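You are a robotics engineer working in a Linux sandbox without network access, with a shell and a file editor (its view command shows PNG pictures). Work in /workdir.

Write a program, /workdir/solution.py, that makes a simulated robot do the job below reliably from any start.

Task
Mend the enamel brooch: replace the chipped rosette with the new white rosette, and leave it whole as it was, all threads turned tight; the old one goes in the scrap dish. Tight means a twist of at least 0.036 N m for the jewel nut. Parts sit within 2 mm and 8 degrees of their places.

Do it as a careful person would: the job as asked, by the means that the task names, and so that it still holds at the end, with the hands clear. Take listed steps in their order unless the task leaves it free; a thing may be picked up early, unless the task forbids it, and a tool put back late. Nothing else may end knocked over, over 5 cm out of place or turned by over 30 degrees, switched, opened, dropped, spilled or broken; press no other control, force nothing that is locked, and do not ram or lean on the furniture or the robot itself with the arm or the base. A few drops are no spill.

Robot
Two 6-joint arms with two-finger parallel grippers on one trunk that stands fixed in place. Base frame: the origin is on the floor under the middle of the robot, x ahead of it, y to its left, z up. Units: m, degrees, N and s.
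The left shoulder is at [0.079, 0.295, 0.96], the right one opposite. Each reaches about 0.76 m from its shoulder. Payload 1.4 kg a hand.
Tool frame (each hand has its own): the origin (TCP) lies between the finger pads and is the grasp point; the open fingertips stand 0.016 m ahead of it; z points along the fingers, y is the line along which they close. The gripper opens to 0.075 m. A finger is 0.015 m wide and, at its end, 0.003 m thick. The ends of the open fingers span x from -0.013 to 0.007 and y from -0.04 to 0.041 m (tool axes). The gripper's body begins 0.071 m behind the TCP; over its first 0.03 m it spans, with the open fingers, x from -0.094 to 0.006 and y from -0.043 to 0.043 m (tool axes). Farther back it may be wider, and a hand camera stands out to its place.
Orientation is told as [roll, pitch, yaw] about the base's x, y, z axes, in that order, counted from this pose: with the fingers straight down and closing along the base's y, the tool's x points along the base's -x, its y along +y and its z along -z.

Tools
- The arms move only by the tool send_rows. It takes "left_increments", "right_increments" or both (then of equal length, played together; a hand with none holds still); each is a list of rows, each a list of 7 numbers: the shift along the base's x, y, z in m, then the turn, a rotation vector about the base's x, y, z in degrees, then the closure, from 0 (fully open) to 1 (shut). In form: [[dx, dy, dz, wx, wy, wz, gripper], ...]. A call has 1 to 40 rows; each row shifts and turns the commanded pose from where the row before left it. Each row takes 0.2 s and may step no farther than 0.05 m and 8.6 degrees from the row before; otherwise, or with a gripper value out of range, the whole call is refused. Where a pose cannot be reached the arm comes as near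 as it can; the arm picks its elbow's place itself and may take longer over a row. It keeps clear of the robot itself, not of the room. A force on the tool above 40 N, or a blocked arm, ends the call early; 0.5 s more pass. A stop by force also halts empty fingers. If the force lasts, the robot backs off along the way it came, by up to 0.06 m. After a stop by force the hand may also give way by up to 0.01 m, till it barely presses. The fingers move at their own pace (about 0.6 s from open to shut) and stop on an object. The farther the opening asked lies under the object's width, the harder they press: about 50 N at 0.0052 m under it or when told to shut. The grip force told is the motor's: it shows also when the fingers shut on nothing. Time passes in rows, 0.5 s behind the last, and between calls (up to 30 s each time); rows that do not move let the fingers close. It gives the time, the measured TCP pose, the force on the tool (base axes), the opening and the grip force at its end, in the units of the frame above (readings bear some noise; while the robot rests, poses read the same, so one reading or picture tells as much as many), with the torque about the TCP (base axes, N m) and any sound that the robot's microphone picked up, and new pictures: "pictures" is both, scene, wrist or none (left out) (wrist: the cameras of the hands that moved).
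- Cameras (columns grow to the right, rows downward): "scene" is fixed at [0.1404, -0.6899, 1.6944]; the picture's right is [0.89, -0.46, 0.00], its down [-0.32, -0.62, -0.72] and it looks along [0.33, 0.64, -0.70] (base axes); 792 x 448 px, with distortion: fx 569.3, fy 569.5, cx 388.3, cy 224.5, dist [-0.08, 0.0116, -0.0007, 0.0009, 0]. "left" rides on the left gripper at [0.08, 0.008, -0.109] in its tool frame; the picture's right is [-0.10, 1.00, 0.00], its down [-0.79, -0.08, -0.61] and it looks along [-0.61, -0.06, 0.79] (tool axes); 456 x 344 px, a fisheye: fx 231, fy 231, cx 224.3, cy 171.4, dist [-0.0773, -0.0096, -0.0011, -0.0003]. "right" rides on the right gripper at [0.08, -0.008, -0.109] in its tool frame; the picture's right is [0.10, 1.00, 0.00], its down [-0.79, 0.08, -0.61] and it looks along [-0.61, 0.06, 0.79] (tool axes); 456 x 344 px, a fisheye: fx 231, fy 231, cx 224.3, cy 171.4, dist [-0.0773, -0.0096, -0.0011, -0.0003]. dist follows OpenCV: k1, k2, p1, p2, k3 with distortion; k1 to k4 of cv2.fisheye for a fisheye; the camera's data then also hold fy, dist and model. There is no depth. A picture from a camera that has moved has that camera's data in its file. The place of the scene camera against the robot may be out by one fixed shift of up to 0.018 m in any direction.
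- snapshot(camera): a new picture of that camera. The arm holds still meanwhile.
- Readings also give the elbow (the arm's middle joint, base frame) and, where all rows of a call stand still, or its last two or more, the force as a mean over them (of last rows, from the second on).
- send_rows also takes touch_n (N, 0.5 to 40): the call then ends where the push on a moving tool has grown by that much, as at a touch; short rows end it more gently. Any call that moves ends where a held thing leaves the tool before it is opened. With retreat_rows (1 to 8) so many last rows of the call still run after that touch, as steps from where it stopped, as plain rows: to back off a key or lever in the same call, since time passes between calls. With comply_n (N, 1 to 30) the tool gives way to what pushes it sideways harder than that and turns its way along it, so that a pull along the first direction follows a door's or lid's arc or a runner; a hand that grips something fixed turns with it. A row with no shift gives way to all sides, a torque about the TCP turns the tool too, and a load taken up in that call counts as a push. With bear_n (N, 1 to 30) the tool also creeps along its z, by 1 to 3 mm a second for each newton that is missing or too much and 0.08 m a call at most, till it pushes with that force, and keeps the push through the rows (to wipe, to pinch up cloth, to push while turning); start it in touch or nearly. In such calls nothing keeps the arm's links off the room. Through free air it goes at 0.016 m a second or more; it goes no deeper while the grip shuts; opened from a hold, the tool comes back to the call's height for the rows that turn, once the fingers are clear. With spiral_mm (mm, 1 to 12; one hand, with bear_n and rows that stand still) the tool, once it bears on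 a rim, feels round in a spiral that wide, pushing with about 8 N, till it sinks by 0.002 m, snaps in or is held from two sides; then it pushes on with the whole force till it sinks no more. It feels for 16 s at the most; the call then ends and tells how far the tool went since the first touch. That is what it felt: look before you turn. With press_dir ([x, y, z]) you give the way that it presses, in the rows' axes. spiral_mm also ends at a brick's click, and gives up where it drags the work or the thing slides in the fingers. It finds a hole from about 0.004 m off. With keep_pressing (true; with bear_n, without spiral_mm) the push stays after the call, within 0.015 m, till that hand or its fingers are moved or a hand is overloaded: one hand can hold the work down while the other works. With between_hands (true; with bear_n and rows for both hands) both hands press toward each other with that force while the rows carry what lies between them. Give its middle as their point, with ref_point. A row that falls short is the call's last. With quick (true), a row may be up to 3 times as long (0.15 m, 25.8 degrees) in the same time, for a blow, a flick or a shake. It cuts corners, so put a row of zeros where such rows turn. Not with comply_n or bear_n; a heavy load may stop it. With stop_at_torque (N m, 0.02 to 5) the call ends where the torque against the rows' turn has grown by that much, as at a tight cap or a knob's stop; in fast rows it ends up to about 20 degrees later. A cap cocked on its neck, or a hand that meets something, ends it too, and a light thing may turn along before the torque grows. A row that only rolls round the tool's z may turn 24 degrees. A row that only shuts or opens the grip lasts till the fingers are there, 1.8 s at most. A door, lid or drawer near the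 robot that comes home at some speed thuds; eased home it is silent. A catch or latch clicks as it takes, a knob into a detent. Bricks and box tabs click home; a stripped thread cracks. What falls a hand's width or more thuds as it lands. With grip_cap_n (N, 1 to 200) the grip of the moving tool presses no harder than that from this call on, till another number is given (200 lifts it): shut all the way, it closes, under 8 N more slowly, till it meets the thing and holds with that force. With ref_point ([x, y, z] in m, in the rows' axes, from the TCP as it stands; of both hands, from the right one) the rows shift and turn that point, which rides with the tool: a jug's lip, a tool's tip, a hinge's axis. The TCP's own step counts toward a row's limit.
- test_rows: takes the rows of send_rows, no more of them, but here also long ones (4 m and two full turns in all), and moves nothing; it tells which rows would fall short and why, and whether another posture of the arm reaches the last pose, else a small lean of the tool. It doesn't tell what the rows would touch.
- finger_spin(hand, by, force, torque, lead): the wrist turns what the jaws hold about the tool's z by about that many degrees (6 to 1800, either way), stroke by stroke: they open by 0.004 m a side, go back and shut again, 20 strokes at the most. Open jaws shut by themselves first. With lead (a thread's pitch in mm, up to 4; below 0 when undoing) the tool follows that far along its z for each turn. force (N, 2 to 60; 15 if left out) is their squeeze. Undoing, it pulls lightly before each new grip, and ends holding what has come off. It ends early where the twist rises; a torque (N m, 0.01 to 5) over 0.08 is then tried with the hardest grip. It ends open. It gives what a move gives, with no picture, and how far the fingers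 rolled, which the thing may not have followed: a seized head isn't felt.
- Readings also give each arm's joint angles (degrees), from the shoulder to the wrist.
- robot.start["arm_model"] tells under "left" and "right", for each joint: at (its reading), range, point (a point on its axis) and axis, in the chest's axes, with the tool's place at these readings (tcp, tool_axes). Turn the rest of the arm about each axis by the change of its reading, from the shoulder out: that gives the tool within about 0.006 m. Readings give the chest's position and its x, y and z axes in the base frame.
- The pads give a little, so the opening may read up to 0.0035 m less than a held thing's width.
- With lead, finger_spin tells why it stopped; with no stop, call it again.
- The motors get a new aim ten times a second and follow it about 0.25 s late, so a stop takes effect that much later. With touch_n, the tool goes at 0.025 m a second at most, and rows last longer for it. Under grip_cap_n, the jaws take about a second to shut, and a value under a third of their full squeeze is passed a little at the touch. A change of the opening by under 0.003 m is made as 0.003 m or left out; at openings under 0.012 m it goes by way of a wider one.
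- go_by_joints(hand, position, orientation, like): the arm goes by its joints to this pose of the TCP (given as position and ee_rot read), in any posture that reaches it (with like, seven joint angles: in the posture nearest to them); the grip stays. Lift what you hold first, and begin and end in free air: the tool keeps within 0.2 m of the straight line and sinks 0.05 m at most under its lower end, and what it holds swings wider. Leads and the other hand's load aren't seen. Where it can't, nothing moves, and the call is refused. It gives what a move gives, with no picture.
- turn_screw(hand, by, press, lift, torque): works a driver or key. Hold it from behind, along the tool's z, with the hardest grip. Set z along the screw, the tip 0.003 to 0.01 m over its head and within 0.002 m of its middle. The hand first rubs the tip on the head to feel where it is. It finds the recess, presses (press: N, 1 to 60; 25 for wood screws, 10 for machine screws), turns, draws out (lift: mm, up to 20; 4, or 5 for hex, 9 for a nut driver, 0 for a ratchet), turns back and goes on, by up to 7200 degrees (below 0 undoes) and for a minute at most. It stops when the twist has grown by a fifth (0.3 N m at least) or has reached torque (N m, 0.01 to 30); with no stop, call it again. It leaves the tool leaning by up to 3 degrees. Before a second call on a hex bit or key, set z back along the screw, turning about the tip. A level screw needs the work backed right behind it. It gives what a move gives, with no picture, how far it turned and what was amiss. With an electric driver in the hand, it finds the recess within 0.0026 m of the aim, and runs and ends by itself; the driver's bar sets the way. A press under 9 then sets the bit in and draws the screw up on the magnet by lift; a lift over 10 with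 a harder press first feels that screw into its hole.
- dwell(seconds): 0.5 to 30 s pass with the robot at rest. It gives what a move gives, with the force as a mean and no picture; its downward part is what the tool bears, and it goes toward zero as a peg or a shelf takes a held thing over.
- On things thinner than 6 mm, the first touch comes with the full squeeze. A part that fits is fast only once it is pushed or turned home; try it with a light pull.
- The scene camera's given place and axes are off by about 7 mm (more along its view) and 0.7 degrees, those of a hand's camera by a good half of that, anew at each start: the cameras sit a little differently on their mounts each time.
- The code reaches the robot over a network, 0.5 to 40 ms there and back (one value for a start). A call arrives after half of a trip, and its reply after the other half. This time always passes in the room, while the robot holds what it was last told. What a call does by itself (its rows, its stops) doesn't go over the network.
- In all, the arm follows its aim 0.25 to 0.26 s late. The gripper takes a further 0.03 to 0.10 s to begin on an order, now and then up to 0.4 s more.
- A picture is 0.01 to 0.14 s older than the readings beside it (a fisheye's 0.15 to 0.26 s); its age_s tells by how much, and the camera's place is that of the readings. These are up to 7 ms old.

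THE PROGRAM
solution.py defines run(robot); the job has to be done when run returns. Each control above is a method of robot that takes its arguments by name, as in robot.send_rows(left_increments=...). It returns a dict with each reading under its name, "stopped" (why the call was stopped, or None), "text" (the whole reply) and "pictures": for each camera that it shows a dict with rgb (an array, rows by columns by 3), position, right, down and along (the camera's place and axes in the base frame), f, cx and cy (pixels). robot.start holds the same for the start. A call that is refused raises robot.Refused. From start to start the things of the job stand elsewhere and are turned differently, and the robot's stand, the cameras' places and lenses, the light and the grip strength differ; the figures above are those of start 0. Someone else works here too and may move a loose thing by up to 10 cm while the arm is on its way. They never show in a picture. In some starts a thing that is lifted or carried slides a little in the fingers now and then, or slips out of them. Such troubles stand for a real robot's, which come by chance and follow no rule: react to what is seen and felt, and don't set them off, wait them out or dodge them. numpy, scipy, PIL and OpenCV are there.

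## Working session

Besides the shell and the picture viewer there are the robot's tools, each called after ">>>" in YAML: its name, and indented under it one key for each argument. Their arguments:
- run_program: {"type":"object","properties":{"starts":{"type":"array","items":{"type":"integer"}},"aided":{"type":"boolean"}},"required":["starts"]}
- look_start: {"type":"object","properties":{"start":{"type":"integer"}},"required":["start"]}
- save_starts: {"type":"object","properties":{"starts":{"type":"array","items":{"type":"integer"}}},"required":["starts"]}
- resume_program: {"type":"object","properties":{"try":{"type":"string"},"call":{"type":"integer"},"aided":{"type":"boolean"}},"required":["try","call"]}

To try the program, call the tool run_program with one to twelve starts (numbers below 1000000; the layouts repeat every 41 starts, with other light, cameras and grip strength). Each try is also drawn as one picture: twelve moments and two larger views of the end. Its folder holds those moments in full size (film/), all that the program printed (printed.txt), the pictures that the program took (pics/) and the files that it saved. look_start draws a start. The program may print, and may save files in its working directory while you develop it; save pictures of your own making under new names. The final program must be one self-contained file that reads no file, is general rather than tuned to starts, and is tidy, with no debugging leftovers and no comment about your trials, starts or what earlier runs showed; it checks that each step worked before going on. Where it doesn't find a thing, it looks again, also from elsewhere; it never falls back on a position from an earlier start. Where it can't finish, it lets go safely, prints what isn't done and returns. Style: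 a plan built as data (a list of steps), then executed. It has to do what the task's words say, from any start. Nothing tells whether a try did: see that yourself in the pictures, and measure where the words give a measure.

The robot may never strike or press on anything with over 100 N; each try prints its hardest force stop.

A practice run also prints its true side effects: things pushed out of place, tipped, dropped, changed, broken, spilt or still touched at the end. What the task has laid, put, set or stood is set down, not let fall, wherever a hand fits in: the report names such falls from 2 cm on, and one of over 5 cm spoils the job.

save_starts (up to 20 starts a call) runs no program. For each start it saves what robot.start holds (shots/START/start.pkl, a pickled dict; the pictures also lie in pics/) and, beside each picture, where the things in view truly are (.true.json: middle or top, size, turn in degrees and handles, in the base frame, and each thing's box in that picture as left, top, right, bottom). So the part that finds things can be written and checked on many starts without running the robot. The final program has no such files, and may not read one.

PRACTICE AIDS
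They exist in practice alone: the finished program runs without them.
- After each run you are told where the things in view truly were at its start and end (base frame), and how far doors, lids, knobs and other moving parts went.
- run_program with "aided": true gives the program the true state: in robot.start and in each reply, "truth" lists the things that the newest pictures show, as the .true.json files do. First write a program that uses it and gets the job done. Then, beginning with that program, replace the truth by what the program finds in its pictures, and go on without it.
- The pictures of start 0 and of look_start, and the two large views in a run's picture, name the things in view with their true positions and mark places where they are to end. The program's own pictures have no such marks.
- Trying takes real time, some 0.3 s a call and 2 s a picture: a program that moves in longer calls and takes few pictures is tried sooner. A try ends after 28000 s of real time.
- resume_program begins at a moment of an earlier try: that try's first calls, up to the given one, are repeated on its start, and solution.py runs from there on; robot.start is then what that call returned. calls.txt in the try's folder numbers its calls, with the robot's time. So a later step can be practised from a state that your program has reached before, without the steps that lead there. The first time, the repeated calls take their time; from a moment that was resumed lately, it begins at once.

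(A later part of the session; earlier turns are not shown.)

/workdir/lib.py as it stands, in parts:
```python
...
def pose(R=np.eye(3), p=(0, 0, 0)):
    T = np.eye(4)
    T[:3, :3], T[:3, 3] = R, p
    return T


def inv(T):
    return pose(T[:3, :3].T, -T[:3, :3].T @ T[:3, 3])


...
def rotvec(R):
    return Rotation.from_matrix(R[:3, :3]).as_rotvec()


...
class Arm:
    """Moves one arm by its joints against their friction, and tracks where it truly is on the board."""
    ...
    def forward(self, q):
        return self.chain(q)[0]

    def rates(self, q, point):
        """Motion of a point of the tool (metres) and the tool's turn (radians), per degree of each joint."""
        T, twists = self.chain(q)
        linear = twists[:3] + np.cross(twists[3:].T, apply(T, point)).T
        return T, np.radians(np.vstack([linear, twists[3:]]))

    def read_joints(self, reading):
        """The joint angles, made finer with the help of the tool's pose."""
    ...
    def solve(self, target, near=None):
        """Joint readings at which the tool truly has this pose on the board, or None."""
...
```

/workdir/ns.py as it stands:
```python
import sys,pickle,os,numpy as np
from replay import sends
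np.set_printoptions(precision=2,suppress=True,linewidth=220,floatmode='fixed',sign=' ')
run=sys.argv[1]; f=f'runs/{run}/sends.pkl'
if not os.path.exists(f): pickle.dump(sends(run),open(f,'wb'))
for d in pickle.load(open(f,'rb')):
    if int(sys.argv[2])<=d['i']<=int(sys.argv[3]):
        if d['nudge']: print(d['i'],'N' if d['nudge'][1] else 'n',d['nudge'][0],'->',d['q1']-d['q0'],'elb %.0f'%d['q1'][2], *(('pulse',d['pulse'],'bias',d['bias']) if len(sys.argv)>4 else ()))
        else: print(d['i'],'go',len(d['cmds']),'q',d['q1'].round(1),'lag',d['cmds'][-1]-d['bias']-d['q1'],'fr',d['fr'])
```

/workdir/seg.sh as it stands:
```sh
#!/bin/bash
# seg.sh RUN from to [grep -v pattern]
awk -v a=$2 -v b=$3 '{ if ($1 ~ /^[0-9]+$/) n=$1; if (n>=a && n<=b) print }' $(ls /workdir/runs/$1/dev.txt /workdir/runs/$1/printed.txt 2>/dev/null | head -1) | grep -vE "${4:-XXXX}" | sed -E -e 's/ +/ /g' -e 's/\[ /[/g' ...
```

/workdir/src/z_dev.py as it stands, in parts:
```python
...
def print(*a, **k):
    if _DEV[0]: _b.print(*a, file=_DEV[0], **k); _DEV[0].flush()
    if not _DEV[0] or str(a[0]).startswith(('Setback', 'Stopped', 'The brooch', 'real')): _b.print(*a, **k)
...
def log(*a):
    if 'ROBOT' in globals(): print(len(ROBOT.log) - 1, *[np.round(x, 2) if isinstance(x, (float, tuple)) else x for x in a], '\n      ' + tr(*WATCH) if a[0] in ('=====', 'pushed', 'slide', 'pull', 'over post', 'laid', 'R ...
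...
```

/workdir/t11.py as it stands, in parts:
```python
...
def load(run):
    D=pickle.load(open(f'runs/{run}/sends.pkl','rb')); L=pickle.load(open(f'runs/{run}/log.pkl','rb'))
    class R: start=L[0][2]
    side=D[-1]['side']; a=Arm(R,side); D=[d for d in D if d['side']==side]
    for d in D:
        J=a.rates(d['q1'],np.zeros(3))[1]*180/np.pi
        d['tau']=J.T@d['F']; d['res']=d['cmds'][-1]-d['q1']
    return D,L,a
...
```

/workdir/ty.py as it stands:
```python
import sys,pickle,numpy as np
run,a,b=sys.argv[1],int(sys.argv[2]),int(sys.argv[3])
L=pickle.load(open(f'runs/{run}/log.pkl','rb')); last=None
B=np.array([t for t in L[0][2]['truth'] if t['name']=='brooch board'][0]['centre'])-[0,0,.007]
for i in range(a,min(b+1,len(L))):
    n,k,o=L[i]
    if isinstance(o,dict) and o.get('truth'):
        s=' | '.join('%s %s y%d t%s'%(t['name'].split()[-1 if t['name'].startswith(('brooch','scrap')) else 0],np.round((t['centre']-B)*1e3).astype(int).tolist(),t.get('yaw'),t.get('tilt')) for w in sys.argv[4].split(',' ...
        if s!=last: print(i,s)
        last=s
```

View /workdir/my/v.png

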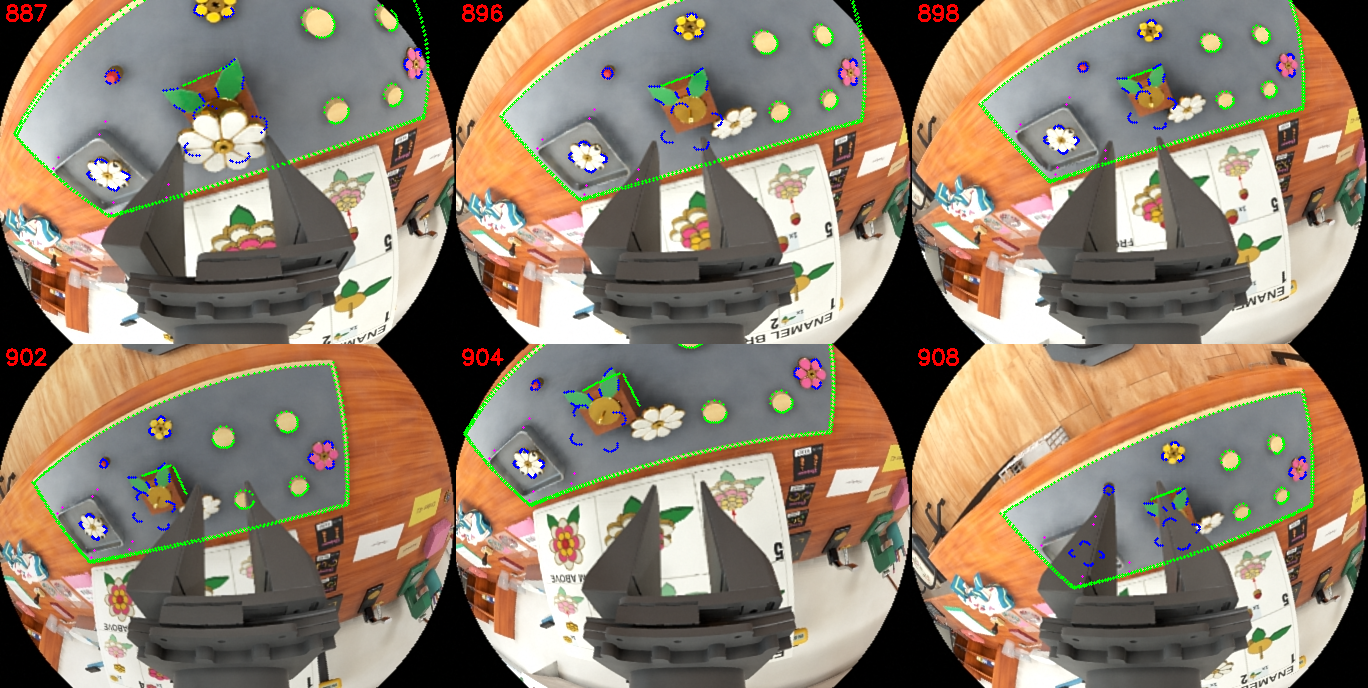

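```bash
cd /workdir; cat > t12.py <<'E'
import sys,pickle,numpy as np
from lib import *
np.set_printoptions(precision=2,suppress=True,linewidth=220,floatmode='fixed',sign=' ')
run=sys.argv[1]; L=pickle.load(open(f'runs/{run}/log.pkl','rb'))
class R: start=L[0][2]
side=[k for n,k,o in L if n=='snapshot'][-1]['camera']; a=Arm(R,side)
p=np.zeros(3); Rr=np.eye(3); T0=a.forward(a.q)
for i,(n,k,o) in enumerate(L):
    if n=='send_rows' and side+'_increments' in k:
        for r in k[side+'_increments']:
            r=np.round(r,4); p=p+r[:3]; Rr=Rotation.from_rotvec(r[3:6],degrees=True).as_matrix()@Rr
        q=a.read_joints(o); Tc=pose(Rr@T0[:3,:3],T0[:3,3]+p); c=q.copy()
        for _ in range(8):
            T,J=a.rates(c,np.zeros(3)); c=c+np.linalg.solve(J,np.r_[Tc[:3,3]-T[:3,3],rotvec(Tc@inv(T))])
        J=a.rates(q,np.zeros(3))[1]*180/np.pi; F=np.r_[o[side+'_ft_force'],o[side+'_wrist_torque']]
        if int(sys.argv[2])<=i<=int(sys.argv[3]): print(i,len(k[side+'_increments']),'res',(c-q)[:4],'tau',(J.T@F)[:4],'F',F)
E
python3 t12.py 030_start13 36 75; python3 t12.py 031_start10 58 95
```

```text
36 3 res [-0.03  0.16 -0.56  0.22] tau [-0.08  0.71  0.88  0.67] F [-2.60 -1.50 -0.90  0.02 -0.06  0.02]
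37 3 res [-0.02  0.16 -0.55  0.23] tau [ 0.29  0.96  1.34  1.15] F [-4.40 -1.50 -0.90 -0.01  0.01 -0.01]
38 4 res [-0.06  0.07  0.12 -0.14] tau [ 0.39  1.09  1.41  1.15] F [-4.60 -1.40 -1.20 -0.01 -0.02  0.00]
39 2 res [-0.05  0.08  0.12 -0.12] tau [ 0.20  1.00  1.22  0.96] F [-3.80 -1.40 -1.20  0.02 -0.02 -0.01]
40 8 res [-0.13  0.77  0.39  0.51] tau [-0.39 -0.98 -0.90 -0.51] F [ 2.20  0.20  1.50  0.01 -0.02  0.00]
41 8 res [-0.10  0.13 -0.75 -0.11] tau [ 0.40  1.57  1.78  1.31] F [-5.10 -1.70 -2.00 -0.01  0.00  0.04]
42 4 res [-0.10  0.30 -0.87  0.08] tau [-0.08  0.16  0.34  0.35] F [-1.20 -0.80  0.00  0.01  0.00  0.01]
43 8 res [-0.10 -0.30 -1.19 -0.40] tau [ 0.14  0.89  0.91  0.66] F [-2.30 -0.90 -1.20 -0.05  0.03  0.03]
44 8 res [-0.03  0.29  0.38  0.46] tau [ 0.07 -0.59 -0.66 -0.49] F [ 1.80  1.00  0.80 -0.05  0.00  0.02]
45 4 res [-0.02  0.27  0.38  0.44] tau [ 0.02 -0.67 -0.83 -0.66] F [ 2.40  1.20  0.80 -0.01  0.00  0.01]
46 8 res [-0.04  0.75  0.08  0.80] tau [ 0.35 -0.20 -0.21 -0.16] F [ 0.10  0.90  0.20  0.00 -0.05 -0.03]
47 8 res [-0.04  0.28 -0.96  0.10] tau [ 0.15  0.52  0.62  0.48] F [-1.80 -0.50 -0.60  0.00  0.03 -0.02]
48 4 res [-0.04  0.26 -0.89  0.06] tau [-0.06  0.65  0.73  0.55] F [-1.90 -1.00 -0.80 -0.03  0.01 -0.03]
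49 8 res [ 0.00 -0.44 -0.41 -0.47] tau [ 0.29  1.00  1.05  0.77] F [-3.00 -0.90 -1.40  0.00  0.00  0.03]
50 8 res [-0.06  0.39 -0.35  0.44] tau [-0.14 -1.13 -1.29 -0.95] F [ 3.70  1.50  1.50  0.03  0.05  0.00]
51 4 res [-0.07  0.40 -0.47  0.47] tau [ 0.23 -0.80 -1.12 -0.96] F [ 3.40  2.20  0.80  0.01  0.04 -0.01]
52 8 res [-0.01  1.88 -0.23  0.25] tau [-0.13 -0.35 -0.09  0.14] F [-0.30 -0.40  0.90 -0.05  0.00 -0.02]
53 8 res [-0.07 -1.50 -0.27  0.29] tau [-0.25 -0.34 -1.13 -1.32] F [ 5.00  1.80 -0.70  0.01 -0.01  0.04]
54 4 res [-0.07 -1.47 -0.25  0.28] tau [-0.15 -0.36 -1.11 -1.27] F [ 4.70  2.00 -0.60  0.01 -0.01 -0.01]
55 8 res [-0.01 -2.01 -0.30  0.23] tau [ 0.05  0.68 -0.20 -0.76] F [ 2.80  1.50 -2.00  0.00  0.01 -0.01]
56 8 res [ 0.00  2.11 -0.44  0.21] tau [ 0.11 -0.94 -0.62 -0.15] F [ 0.60  0.60  1.90 -0.03  0.05 -0.03]
57 4 res [-0.01  2.12 -0.77  0.35] tau [-0.12 -0.87 -0.55 -0.11] F [ 0.70  0.10  1.80 -0.03  0.06 -0.01]
58 8 res [-0.02  1.94 -0.53  0.11] tau [-0.29 -0.62 -0.36 -0.03] F [ 0.60 -0.30  1.30 -0.04  0.04 -0.02]
59 8 res [-0.01 -2.23  0.07 -0.17] tau [ 0.20  1.10  0.59  0.00] F [-0.40  0.30 -2.30  0.00 -0.03 -0.02]
60 4 res [-0.06 -2.20  0.07 -0.16] tau [ 0.45  0.84  0.50  0.07] F [-0.90  0.50 -1.70  0.04 -0.04  0.03]
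61 8 res [ 0.00 -1.92 -0.30  0.17] tau [-0.17  0.41  0.04 -0.25] F [ 0.90  0.10 -1.10 -0.02 -0.06 -0.02]
62 8 res [-0.02  1.43 -0.12 -0.00] tau [ 0.40  0.05  0.88  1.18] F [-4.60 -1.40  0.90 -0.01  0.01  0.01]
63 4 res [ 0.01  1.08 -0.13  0.03] tau [-0.16  0.63  1.24  1.25] F [-4.40 -2.50 -0.20 -0.03  0.00  0.00]
64 8 res [ 0.03  1.16 -0.30  1.01] tau [ 0.12  0.24  0.60  0.64] F [-2.60 -1.00  0.00  0.00 -0.05  0.00]
65 8 res [-0.06  1.29 -0.69  0.18] tau [-0.20 -0.81 -0.76 -0.46] F [ 1.90  0.50  1.30 -0.03  0.01  0.00]
66 4 res [-0.09  1.31 -0.76  0.29] tau [-0.28 -0.89 -0.76 -0.37] F [ 1.80  0.30  1.60 -0.04  0.05 -0.02]
67 8 res [-0.01  1.02 -0.32 -0.74] tau [-0.05  1.09  1.46  1.25] F [-4.30 -2.20 -1.10 -0.04  0.03 -0.01]
68 8 res [ 0.03  1.12 -0.45  0.99] tau [ 0.15 -0.01  0.37  0.50] F [-2.10 -0.70  0.40 -0.04 -0.06  0.00]
69 4 res [-0.01  1.11 -0.46  0.98] tau [ 0.06 -0.20  0.13  0.30] F [-1.40 -0.50  0.60  0.01 -0.06 -0.02]
70 8 res [-0.04  1.09 -0.52  0.95] tau [ 0.08 -0.01  0.35  0.47] F [-1.90 -0.80  0.40 -0.02 -0.05  0.02]
71 8 res [-0.04  0.91 -0.24 -1.08] tau [ 0.14  0.63  1.45  1.55] F [-5.70 -2.40  0.10  0.01  0.04 -0.04]
72 4 res [-0.04  1.04 -0.42 -0.18] tau [-0.30  0.16  0.39  0.43] F [-1.20 -1.20  0.10 -0.03  0.03 -0.02]
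73 8 res [-0.06  0.95 -0.35 -0.59] tau [ 0.26 -0.11  0.32  0.52] F [-2.10 -0.40  0.70  0.02  0.04 -0.03]
74 8 res [-0.01  1.06 -0.53  1.37] tau [ 0.13 -0.02 -0.02 -0.02] F [-0.10  0.30  0.00 -0.03 -0.03 -0.03]
75 4 res [ 0.00  1.05 -0.53  1.28] tau [-0.15 -0.27 -0.07  0.08] F [-0.30 -0.40  0.60  0.01 -0.02 -0.03]
58 2 res [-0.00  0.15 -0.06 -0.15] tau [-0.31 -0.81 -0.92 -0.63] F [ 2.50 -0.80  1.10 -0.02  0.04 -0.01]
59 2 res [-0.03  0.18 -0.12 -0.12] tau [ 0.16 -0.28 -0.31 -0.20] F [ 0.60 -0.70  0.40  0.01  0.02 -0.01]
60 2 res [-0.06  0.17 -0.12 -0.12] tau [-0.11 -0.01  0.30  0.39] F [-1.30  1.00  0.40 -0.02  0.02  0.02]
61 2 res [-0.02  0.17 -0.13 -0.14] tau [ 0.07  0.71  0.86  0.62] F [-2.20  1.20 -0.90  0.00 -0.02 -0.01]
62 2 res [-0.01  0.14 -0.05 -0.15] tau [-0.24 -0.34 -0.52 -0.44] F [ 1.70 -0.60  0.30  0.01  0.00  0.05]
63 2 res [-0.03  0.17 -0.12 -0.11] tau [-0.23 -0.18 -0.34 -0.31] F [ 1.30 -0.30  0.10  0.05 -0.02  0.01]
64 2 res [ 0.00  0.17 -0.13 -0.12] tau [-0.08  0.31 -0.02 -0.21] F [ 1.00 -0.40 -0.80  0.02  0.02 -0.01]
65 2 res [ 0.02  0.17 -0.11 -0.14] tau [-0.31 -0.10 -0.18 -0.18] F [ 0.80  0.20  0.00 -0.01 -0.03  0.00]
66 2 res [-0.08  0.15 -0.14 -0.13] tau [-0.11  0.02  0.44  0.52] F [-1.90  1.40  0.40 -0.01 -0.04  0.00]
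67 2 res [ 0.04  0.22 -0.22 -0.03] tau [-0.22  1.19  1.74  1.43] F [-4.70  3.40 -1.10  0.02 -0.02 -0.03]
68 2 res [-0.00  0.13 -0.02 -0.11] tau [-0.03 -0.87 -0.97 -0.65] F [ 2.30 -1.30  1.20  0.04  0.01 -0.01]
69 2 res [ 0.08  0.10 -0.44 -0.11] tau [-0.11 -1.49 -1.62 -1.05] F [ 3.80 -2.10  2.10  0.05  0.04  0.02]
70 2 res [ 0.02  0.16 -0.59  0.01] tau [ 0.22  0.70  0.90  0.68] F [-2.50  1.10 -0.80  0.02 -0.02 -0.03]
71 2 res [ 0.21  0.16 -0.54 -0.05] tau [ 0.09 -0.07 -0.25 -0.26] F [ 0.90 -0.70 -0.10  0.02  0.00 -0.02]
72 2 res [ 0.05  0.11 -0.50 -0.06] tau [-0.33 -0.75 -1.31 -1.14] F [ 4.40 -2.00  0.50  0.04  0.03  0.03]
73 2 res [ 0.04  0.10 -0.65  0.16] tau [-0.01 -1.06 -1.26 -0.88] F [ 3.20 -1.90  1.40  0.05  0.05 -0.01]
74 2 res [-0.07  0.12 -0.94  0.38] tau [-0.54 -1.19 -1.50 -1.10] F [ 4.40 -1.40  1.40  0.05  0.01 -0.03]
75 2 res [ 0.02  0.09 -1.55  0.59] tau [-0.16 -0.56 -0.83 -0.67] F [ 2.50 -1.20  0.50  0.04  0.00  0.02]
76 2 res [-0.04  0.23 -0.93  0.57] tau [ 0.19  0.94  1.47  1.22] F [-4.50  2.30 -0.80  0.02 -0.05  0.01]
77 2 res [ 0.12  0.18 -0.87  0.50] tau [-0.13  0.97  1.32  1.00] F [-3.50  2.50 -1.10 -0.05 -0.05 -0.04]
78 2 res [-0.02  0.14 -0.82  0.48] tau [-0.17 -0.19 -0.13 -0.05] F [ 0.20  0.30  0.30 -0.02 -0.03 -0.02]
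79 2 res [-0.05  0.26 -0.33  0.47] tau [ 0.07  1.29  2.07  1.74] F [-6.30  3.70 -1.10 -0.02 -0.07 -0.01]
80 2 res [-0.08 -0.61  0.15  0.43] tau [ 0.09  0.46  0.48  0.29] F [-1.20  0.50 -0.70  0.00 -0.05  0.01]
81 2 res [ 0.04 -0.54  0.08  0.16] tau [-0.06  0.95  1.12  0.79] F [-2.70  1.80 -1.20 -0.03 -0.02 -0.01]
82 2 res [ 0.03 -0.97  0.85 -0.33] tau [-0.26  1.13  0.83  0.32] F [-0.80  1.00 -2.00 -0.01 -0.02  0.03]
83 2 res [ 0.00 -0.87  0.86 -0.34] tau [-0.29 -0.81 -1.29 -1.11] F [ 4.20 -1.90  0.60  0.03  0.01  0.00]
84 2 res [ 0.00 -0.95  0.88 -0.40] tau [ 0.22 -0.87 -1.49 -1.33] F [ 4.50 -3.20  0.50  0.01  0.02 -0.01]
85 2 res [ 0.01 -0.30 -0.33 -0.05] tau [ 0.03 -1.29 -1.78 -1.40] F [ 4.90 -3.00  1.30  0.03  0.02 -0.02]
86 2 res [ 0.09 -0.18  0.27  0.07] tau [ 0.19  1.13  1.94  1.72] F [-6.20  3.30 -0.70  0.00 -0.01  0.01]
87 2 res [ 0.08  0.24 -0.91  0.11] tau [-0.26 -0.74 -1.56 -1.45] F [ 5.50 -2.80  0.20  0.05  0.04  0.02]
88 2 res [ 0.09  0.23 -1.36  0.46] tau [-0.15 -1.05 -1.38 -1.03] F [ 3.80 -2.00  1.20  0.04  0.03  0.02]
89 2 res [ 0.12  0.30 -1.34  0.59] tau [ 0.29  0.71  1.22  1.07] F [-3.90  1.80 -0.40 -0.02  0.03 -0.04]
90 2 res [ 0.10 -0.19 -1.19  0.63] tau [-0.06  1.21  1.58  1.19] F [-4.10  2.60 -1.30 -0.01 -0.02  0.01]
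91 2 res [-0.08  0.14 -0.80  0.52] tau [-0.05  0.24  0.28  0.20] F [-0.60  0.50 -0.30  0.01  0.00 -0.01]
92 2 res [-0.05  0.13 -0.79  0.50] tau [-0.08 -0.26 -0.59 -0.56] F [ 2.10 -1.10  0.00  0.01  0.01  0.00]
93 2 res [-0.05  0.13 -0.79  0.51] tau [-0.10 -0.26 -0.50 -0.46] F [ 1.70 -0.80  0.10  0.02 -0.01 -0.01]
94 2 res [-0.05  0.13 -0.79  0.51] tau [-0.07 -0.27 -0.52 -0.48] F [ 1.70 -0.90  0.10 -0.01  0.00  0.01]
95 2 res [-0.05  0.13 -0.79  0.51] tau [-0.70 -0.42 -0.74 -0.66] F [ 2.90 -0.20  0.20 -0.01 -0.02  0.00]
```

```bash
cd /workdir; python3 t12.py 032_start10 36 176 | python3 -c "
import sys,re,numpy as np
np.set_printoptions(precision=1,suppress=True,linewidth=220,floatmode='fixed',sign=' ')
R=[[float(x) for x in re.findall(r'-?\d+\.?\d*',l)] for l in sys.stdin]; R=np.array(R)
Fr=R[:,10]*.85-R[:,11]*.52
for i,t in enumerate('base.25 base1 base1slow sh.8 z1 z4 x.2 w2 w1 roll6'.split()): print('%10s'%t,Fr[14*i:14*i+14],'sd %.1f'%Fr[14*i:14*i+14].std())
"; python3 t12.py 031_start10 36 176 | python3 -c "
import sys,re,numpy as np
np.set_printoptions(precision=1,suppress=True,linewidth=220,floatmode='fixed',sign=' ')
R=[[float(x) for x in re.findall(r'-?\d+\.?\d*',l)] for l in sys.stdin]; R=np.array([r for r in R if r[1]==2])
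Fr=R[:,10]*.85-R[:,11]*.52
for i,t in enumerate('still roll base sh still still roll base sh still'.split()): print('%10s'%t,Fr[14*i:14*i+14],'sd %.1f'%Fr[14*i:14*i+14].std())
"
```

```text
   base.25 [-4.0 -1.9 -2.5  3.6  1.0  3.9 -0.3  0.8  3.6 -1.7  0.6 -0.0 -1.5 -2.4] sd 2.4
     base1 [ 5.1  2.4 -2.6  2.7 -3.8  4.5  2.1  0.5  4.7  1.6 -1.7  1.9  5.3  4.0] sd 2.8
 base1slow [ 1.7  5.4 -2.6  2.4  3.0 -2.0  0.5 -2.7 -3.3 -4.0  1.2 -2.8 -2.9  2.0] sd 2.8
      sh.8 [ 0.5  0.4  0.7 -3.3 -6.6  3.9 -0.2  0.1 -4.5 -0.9  2.2 -3.4 -7.0 -2.6] sd 3.1
        z1 [-2.2 -4.2  0.2 -3.1 -1.9 -4.5 -5.4 -2.7 -6.0 -4.8 -2.0 -3.8 -4.4 -4.1] sd 1.6
        z4 [-4.8  0.2  3.7 -0.0 -4.0 -3.0 -5.8 -2.5 -2.3 -5.7  0.8  2.5 -5.9 -3.5] sd 3.0
       x.2 [-2.0 -1.2 -2.4 -1.1  1.1  2.0 -2.5 -1.2 -1.4  1.9  0.3 -0.4  3.5  3.6] sd 2.0
        w2 [ 3.0  2.7  4.1 -3.6 -0.2 -3.9 -0.7 -4.8 -1.9 -3.8 -2.8 -0.2 -3.2 -2.9] sd 2.7
        w1 [-3.6  2.1 -5.7  0.1 -2.7  2.5 -3.1 -6.0 -2.0 -5.0  2.0  2.8  4.3  3.4] sd 3.5
     roll6 [-4.0 -1.7 -5.6  1.0  3.9 -1.3 -3.5  0.5  4.4 -1.6  1.2 -3.0  0.2 -2.0] sd 2.8
     still [-1.7 -1.1 -1.3 -1.1 -0.4 -1.9 -0.9 -0.6 -1.9 -1.4 -0.7 -0.4 -1.3 -1.3] sd 0.5
      roll [ 0.1 -3.0 -2.1 -1.5 -4.9  1.4  4.3 -1.9  2.5  0.9 -1.6 -2.5  1.8  1.3] sd 2.4
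      base [ 1.1  0.6 -2.3 -5.8  2.6  4.3 -2.7  1.1  4.8  3.7  4.5  2.7 -5.0 -4.3] sd 3.6
        sh [ 0.0 -7.3 -1.3 -3.2 -1.2  4.6  5.5  5.7 -7.0  6.1  4.3 -4.3 -4.8 -0.8] sd 4.6
     still [ 2.4  1.9  1.9  2.6  2.4  1.5  1.6  2.6  1.6  2.1  1.6  2.2  1.1  1.4] sd 0.5
     still [ 3.3  1.8  2.4  2.5  1.1  2.6  2.2  2.0  1.9  2.0  2.0  1.6  1.7  2.5] sd 0.5
      roll [ 0.7  0.6  0.7  2.0  1.0  1.6 -0.6  2.1  0.5  0.5  0.7  2.3  2.3  1.8] sd 0.8
      base [ 3.8  1.7 -0.2  1.0 -0.5  0.3 -1.5 -1.0 -0.1 -2.3  0.7 -1.2 -1.3 -1.0] sd 1.5
        sh [ 2.5  0.2  3.8  0.7  1.8  2.6 -0.6 -0.5 -4.3 -0.4 -0.2  1.4  2.4 -0.7] sd 2.0
     still [-0.3 -1.8 -1.2 -1.3 -0.8 -1.0 -1.0 -1.1 -1.1 -1.8 -1.0 -0.7 -1.7 -1.5] sd 0.4
```

```bash
cd /workdir; ./seg.sh 028_start24 1118 1143 "fit (back|yellow|pink)" 200; python3 ns.py 028_start24 1118 1143 x;  python3 ns.py 028_start24 454 470 x; python3 ty.py 028_start24 1120 1143 "jewel,brooch back"
```

```text
1121 look True 1.00 tip [0.35 0.72 52.36] tilt 17.7 yaw 31.0 open 12.5 jump [0.04 -0.15 -0.46] 
1121 fit jewel nut [1.36 1.25 47.41] yaw -112.5 tilt 1.6 share 1.000 in hand [0.41 -0.23 5.06] 
1121 pushed [1.36 1.25 47.41] 
 jewel [1 0 54] y4 t1 | yellow [0 0 41] y-27 t1 | pink [1 0 36] y-88 t1 | chipped [19 -153 7] y-77 t0 | new [0 0 30] y-81 t1 | back [-11 0 33] y-88 t1
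1122 TURN -110.0 gone -110.0 screwed 110 tip [-0.62 -0.54 52.03] F [-3.2 0.7 -0.4] T [0.01 -0.01 -0.01] open 12.5 grip 16.3 cmd-q [-0.01 -0.28 0.76 -0.78 0.25 -0.11] None 
1128 look True 0.97 tip [0.93 4.5 70.92] tilt 17.9 yaw -78.7 open 12.5 jump [3.06 -0.49 0.35] 
1128 fit jewel nut [0.91 3.81 65.97] yaw 137.7 tilt 0.8 share 0.333 in hand [0.88 -0.24 4.91] 
1128 pull 18.76 11.02 0.32 0.85 
 jewel [3 3 75] y-104 t1 | yellow [3 3 62] y-29 t1 | pink [3 3 57] y-90 t1 | chipped [19 -153 7] y-77 t0 | new [3 3 51] y-83 t1 | back [-8 3 54] y-90 t1
1137 look True 0.97 tip [3.88 1.48 67.02] tilt 18.1 yaw -78.8 open 12.5 jump [-0.36 0.74 -0.55] 
1137 fit jewel nut [3.87 0.83 62.07] yaw 137.4 tilt 0.3 share 0.357 in hand [0.94 -0.15 4.9 ] 
1138 ===== tighten jewel nut 
 jewel [-2 0 61] y-105 t10 | yellow [-1 0 48] y-28 t10 | pink [0 0 43] y-90 t10 | chipped [19 -153 7] y-77 t0 | new [1 0 37] y-84 t10 | back [-10 0 38] y-90 t10
1138 fit jewel nut [3.44 -0.92 47.24] yaw 137.4 tilt 0.0 share 0.348 
1138 fit jewel nut [29.07 -52.42 0.01] yaw -0.0 tilt 0.0 share 0.923 
1138 RECOVER 
 jewel [-2 0 61] y-105 t10 | yellow [-1 0 48] y-28 t10 | pink [0 0 43] y-90 t10 | chipped [19 -153 7] y-77 t0 | new [1 0 37] y-84 t10 | back [-10 0 38] y-90 t10
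Stopped, as the jewel nut is out of the arm's reach. Not done: turn the jewel nut tight; check the brooch and take the hand clear.
real 1499 cpu 23 calls 1143
1118 n [ 0.00  0.18  0.00 -0.36  0.00  0.00] -> [ 0.03  0.88 -1.68  1.11 -0.04 -0.09] elb 45 pulse [ 0.88  3.17  0.73  1.15  1.35  1.13] bias [-0.04  0.40 -1.51  0.76 -0.04 -0.21]
1119 n [ 0.00  0.11  0.00  0.00  0.40  0.79] -> [ 0.01  0.51 -1.00  0.79  0.10  0.38] elb 44 pulse [ 0.88  3.17  0.73  1.15  1.35  1.13] bias [-0.04  0.40 -1.51  0.76 -0.04 -0.21]
1120 n [-0.11  0.10  0.00  0.00  0.00  0.60] -> [-0.03 -0.11  0.21 -0.08 -0.05  0.08] elb 45 pulse [ 0.88  3.17  0.73  1.15  1.35  1.13] bias [-0.04  0.40 -1.51  0.76 -0.04 -0.21]
1122 go 25 q [ 17.80  59.20  49.80  59.40  75.00 -57.30] lag [-0.01 -0.28  0.76 -0.78  0.25 -0.11] fr [ 0.50  1.74  1.21  1.27  0.75  0.85]
1123 n [-0.60 -0.33  0.00  0.30 -0.85 -0.25] -> [-0.58 -0.02 -0.40  0.50 -1.38 -0.18] elb 49 pulse [ 0.88  3.17  0.73  1.15  1.35  1.13] bias [-0.04  0.40 -1.51  0.76 -0.04 -0.21]
1124 n [-0.22 -0.33  0.00  0.00  0.00  0.00] -> [-0.02 -0.09 -0.60  0.61 -0.04 -0.00] elb 49 pulse [ 0.88  3.17  0.73  1.15  1.35  1.13] bias [-0.04  0.40 -1.51  0.76 -0.04 -0.21]
1125 n [ 0.00  0.00  0.00  0.00  0.70 -0.12] -> [ 0.08 -0.00 -1.10  0.40  0.47 -0.20] elb 48 pulse [ 0.88  3.17  0.73  1.15  1.35  1.13] bias [-0.04  0.40 -1.51  0.76 -0.04 -0.21]
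1126 n [ 0.00  0.00  0.00  0.75  0.19  0.00] -> [ 0.03 -0.06 -1.19  1.47  0.16  0.03] elb 47 pulse [ 0.88  3.17  0.73  1.15  1.35  1.13] bias [-0.04  0.40 -1.51  0.76 -0.04 -0.21]
1127 n [ 0.00  0.00  0.00  0.54  0.12  0.00] -> [-0.07 -0.02 -1.02  1.29  0.22 -0.03] elb 46 pulse [ 0.88  3.17  0.73  1.15  1.35  1.13] bias [-0.04  0.40 -1.51  0.76 -0.04 -0.21]
1129 n [ 0.00  0.00  0.00  0.00 -0.81  0.00] -> [-0.01 -0.02 -0.14  0.09 -0.73  0.01] elb 45 pulse [ 0.88  3.17  0.73  1.15  1.35  1.13] bias [-0.04  0.40 -1.51  0.76 -0.04 -0.21]
1130 n [ 0.00  0.46  0.00  0.00 -0.14 -0.16] -> [-0.03  1.08 -1.26  0.54 -0.18 -0.11] elb 44 pulse [ 0.88  3.17  0.73  1.15  1.35  1.13] bias [-0.04  0.40 -1.51  0.76 -0.04 -0.21]
1131 n [ 0.00  0.00  0.76 -0.41  0.00  0.28] -> [-0.02  0.09 -0.40  0.10  0.01  0.32] elb 44 pulse [ 0.88  3.17  0.73  1.15  1.35  1.13] bias [-0.04  0.40 -1.51  0.76 -0.04 -0.21]
1132 n [ 0.00  0.00  0.00  0.58 -0.08  0.00] -> [ 0.03 -0.07 -0.89  1.40 -0.13 -0.06] elb 43 pulse [ 0.88  3.17  0.73  1.15  1.35  1.13] bias [-0.04  0.40 -1.51  0.76 -0.04 -0.21]
1133 n [ 0.00  0.41  0.00  0.00  0.27 -0.24] -> [ 0.02  1.93 -1.23  0.65  0.21 -0.34] elb 42 pulse [ 0.88  3.17  0.73  1.15  1.35  1.13] bias [-0.04  0.40 -1.51  0.76 -0.04 -0.21]
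1134 n [ 0.00  0.00  0.80 -1.07  0.09  0.00] -> [-0.01 -0.01  0.12 -0.07  0.09 -0.01] elb 42 pulse [ 0.88  3.17  0.73  1.15  1.35  1.13] bias [-0.04  0.40 -1.51  0.76 -0.04 -0.21]
1135 n [ 0.00  0.00  0.69 -1.01  0.00  0.00] -> [ 0.07 -0.02 -0.38 -0.36  0.00  0.00] elb 41 pulse [ 0.88  3.17  0.73  1.15  1.35  1.13] bias [-0.04  0.40 -1.51  0.76 -0.04 -0.21]
1136 n [ 0.00  0.00  0.77 -0.35  0.00  0.00] -> [ 0.09  0.06 -0.27  0.15  0.03  0.06] elb 41 pulse [ 0.88  3.17  0.73  1.15  1.35  1.13] bias [-0.04  0.40 -1.51  0.76 -0.04 -0.21]
1138 go 2 q [ 17.30  62.00  41.10  66.20  73.70 -57.80] lag [-0.06 -0.04  0.98 -0.49  0.01 -0.03] fr [ 0.50  1.74  1.21  1.27  0.75  0.85]
1139 go 3 q [ 17.30  62.00  41.10  66.20  73.70 -57.80] lag [-0.06 -0.04  0.98 -0.49  0.01 -0.03] fr [ 0.50  1.74  1.21  1.27  0.75  0.85]
1140 go 18 q [ 19.80  56.90  40.50  70.90  91.00  12.10] lag [ 0.15 -0.13  0.76 -0.58  0.13  0.04] fr [ 0.50  1.74  1.21  1.27  0.75  0.85]
1142 go 2 q [ 19.80  56.90  40.50  70.90  91.00  12.10] lag [ 0.14 -0.15  0.75 -0.47  0.12  0.02] fr [ 0.50  1.71  1.21  1.16  0.78  0.86]
455 go 4 q [ 17.40  59.90  48.80  60.00  73.50 -57.70] lag [-0.03 -0.03  0.01 -0.11  0.01  0.02] fr [ 0.45  1.50  0.78  0.96  0.84  0.89]
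457 go 27 q [  20.60   62.50   43.60   64.10  106.00   62.90] lag [ 0.09 -0.16  0.37 -0.32 -0.09 -0.10] fr [ 0.45  1.50  0.78  0.96  0.84  0.89]
458 n [ 0.22 -0.47  0.00  0.37  0.00  0.16] -> [ 0.09 -0.10  0.11 -0.01  0.05  0.23] elb 44 pulse [ 0.74  2.66  1.46  1.02  1.40  1.12] bias [ 0.01 -0.14 -0.15  0.16  0.07 -0.09]
459 n [ 0.00 -0.38  0.00  0.39 -0.53 -0.20] -> [-0.15  0.01 -0.49  0.52 -0.15 -0.06] elb 43 pulse [ 0.74  2.66  1.46  1.02  1.40  1.12] bias [ 0.01 -0.14 -0.15  0.16  0.07 -0.09]
460 n [ 0.00  0.00 -0.49  0.54 -0.38 -0.13] -> [-0.02 -0.10 -2.21  1.20 -0.30 -0.16] elb 41 pulse [ 0.74  2.66  1.46  1.02  1.40  1.12] bias [ 0.01 -0.14 -0.15  0.16  0.07 -0.09]
461 n [ 0.00  0.00  0.00  1.05 -0.13 -0.05] -> [ 0.02 -0.08  0.01  0.90 -0.19 -0.01] elb 41 pulse [ 0.74  2.66  1.46  1.02  1.40  1.12] bias [ 0.01 -0.14 -0.15  0.16  0.07 -0.09]
463 n [ 0.00  0.00  0.00  0.25  0.86  0.00] -> [ 0.01 -0.05 -0.23  0.89  0.77  0.04] elb 41 pulse [ 0.74  2.66  1.46  1.02  1.40  1.12] bias [ 0.01 -0.14 -0.15  0.16  0.07 -0.09]
464 n [ 0.00  0.00  0.82 -1.18  0.14  0.00] -> [ 0.03  0.13  1.20 -0.83  0.32 -0.01] elb 42 pulse [ 0.74  2.66  1.46  1.02  1.40  1.12] bias [ 0.01 -0.14 -0.15  0.16  0.07 -0.09]
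465 n [ 0.00  0.00  0.00 -0.75 -0.26  0.00] -> [-0.03  0.02 -0.26 -0.25 -0.20 -0.04] elb 42 pulse [ 0.74  2.66  1.46  1.02  1.40  1.12] bias [ 0.01 -0.14 -0.15  0.16  0.07 -0.09]
466 n [ 0.00  0.00  0.80 -1.05 -0.14  0.00] -> [ 0.04  0.02  0.36 -0.29  0.03  0.03] elb 42 pulse [ 0.74  2.66  1.46  1.02  1.40  1.12] bias [ 0.01 -0.14 -0.15  0.16  0.07 -0.09]
467 n [ 0.00  0.00  0.68 -1.01 -0.08  0.00] -> [-0.03 -0.52  1.04 -0.81 -0.03 -0.01] elb 43 pulse [ 0.74  2.66  1.46  1.02  1.40  1.12] bias [ 0.01 -0.14 -0.15  0.16  0.07 -0.09]
468 n [ 0.00  0.47  0.00 -0.55 -0.11  0.00] -> [ 0.08 -0.09  0.32 -0.39  0.12  0.01] elb 43 pulse [ 0.74  2.66  1.46  1.02  1.40  1.12] bias [ 0.01 -0.14 -0.15  0.16  0.07 -0.09]
469 n [ 0.00  0.47  0.00 -0.43 -0.23  0.00] -> [ 0.02 -0.01  0.80 -1.12 -0.04  0.00] elb 44 pulse [ 0.74  2.66  1.46  1.02  1.40  1.12] bias [ 0.01 -0.14 -0.15  0.16  0.07 -0.09]
470 n [ 0.00  0.45  0.00  0.00  0.00  0.33] -> [-0.01  0.43  0.05 -0.22  0.02  0.52] elb 44 pulse [ 0.74  2.66  1.46  1.02  1.40  1.12] bias [ 0.01 -0.14 -0.15  0.16  0.07 -0.09]
1120 jewel [1, 0, 54] y4 t1 | back [-11, 0, 33] y-88 t1
1122 jewel [0, 0, 54] y-105 t0 | back [-11, 0, 33] y-91 t0
1123 jewel [0, 1, 56] y-105 t1 | back [-11, 1, 35] y-91 t1
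1124 jewel [0, 1, 60] y-105 t1 | back [-11, 0, 38] y-90 t1
1125 jewel [4, 1, 65] y-105 t2 | back [-6, 1, 44] y-90 t2
1126 jewel [4, 2, 71] y-105 t1 | back [-7, 2, 49] y-90 t1
1127 jewel [3, 3, 75] y-104 t1 | back [-8, 3, 54] y-90 t1
1129 jewel [2, 1, 76] y-105 t1 | back [-9, 1, 54] y-90 t1
1130 jewel [3, 0, 72] y-105 t1 | back [-8, 0, 51] y-90 t1
1131 jewel [4, 0, 74] y-104 t1 | back [-7, -1, 52] y-90 t1
1132 jewel [2, 0, 78] y-104 t1 | back [-9, -1, 57] y-90 t1
1133 jewel [0, 1, 66] y-105 t1 | back [-11, 1, 45] y-90 t1
1134 jewel [1, 2, 66] y-105 t1 | back [-11, 1, 45] y-90 t1
1135 jewel [4, 1, 68] y-105 t1 | back [-8, 0, 47] y-90 t1
1136 jewel [4, 1, 69] y-105 t1 | back [-7, 0, 47] y-90 t1
1138 jewel [-2, 0, 61] y-105 t10 | back [-10, 0, 38] y-90 t10
1139 jewel [-3, 0, 61] y-105 t10 | back [-10, 0, 38] y-90 t10
1140 jewel [1, 0, 54] y-105 t0 | back [-11, 0, 32] y-90 t0
```

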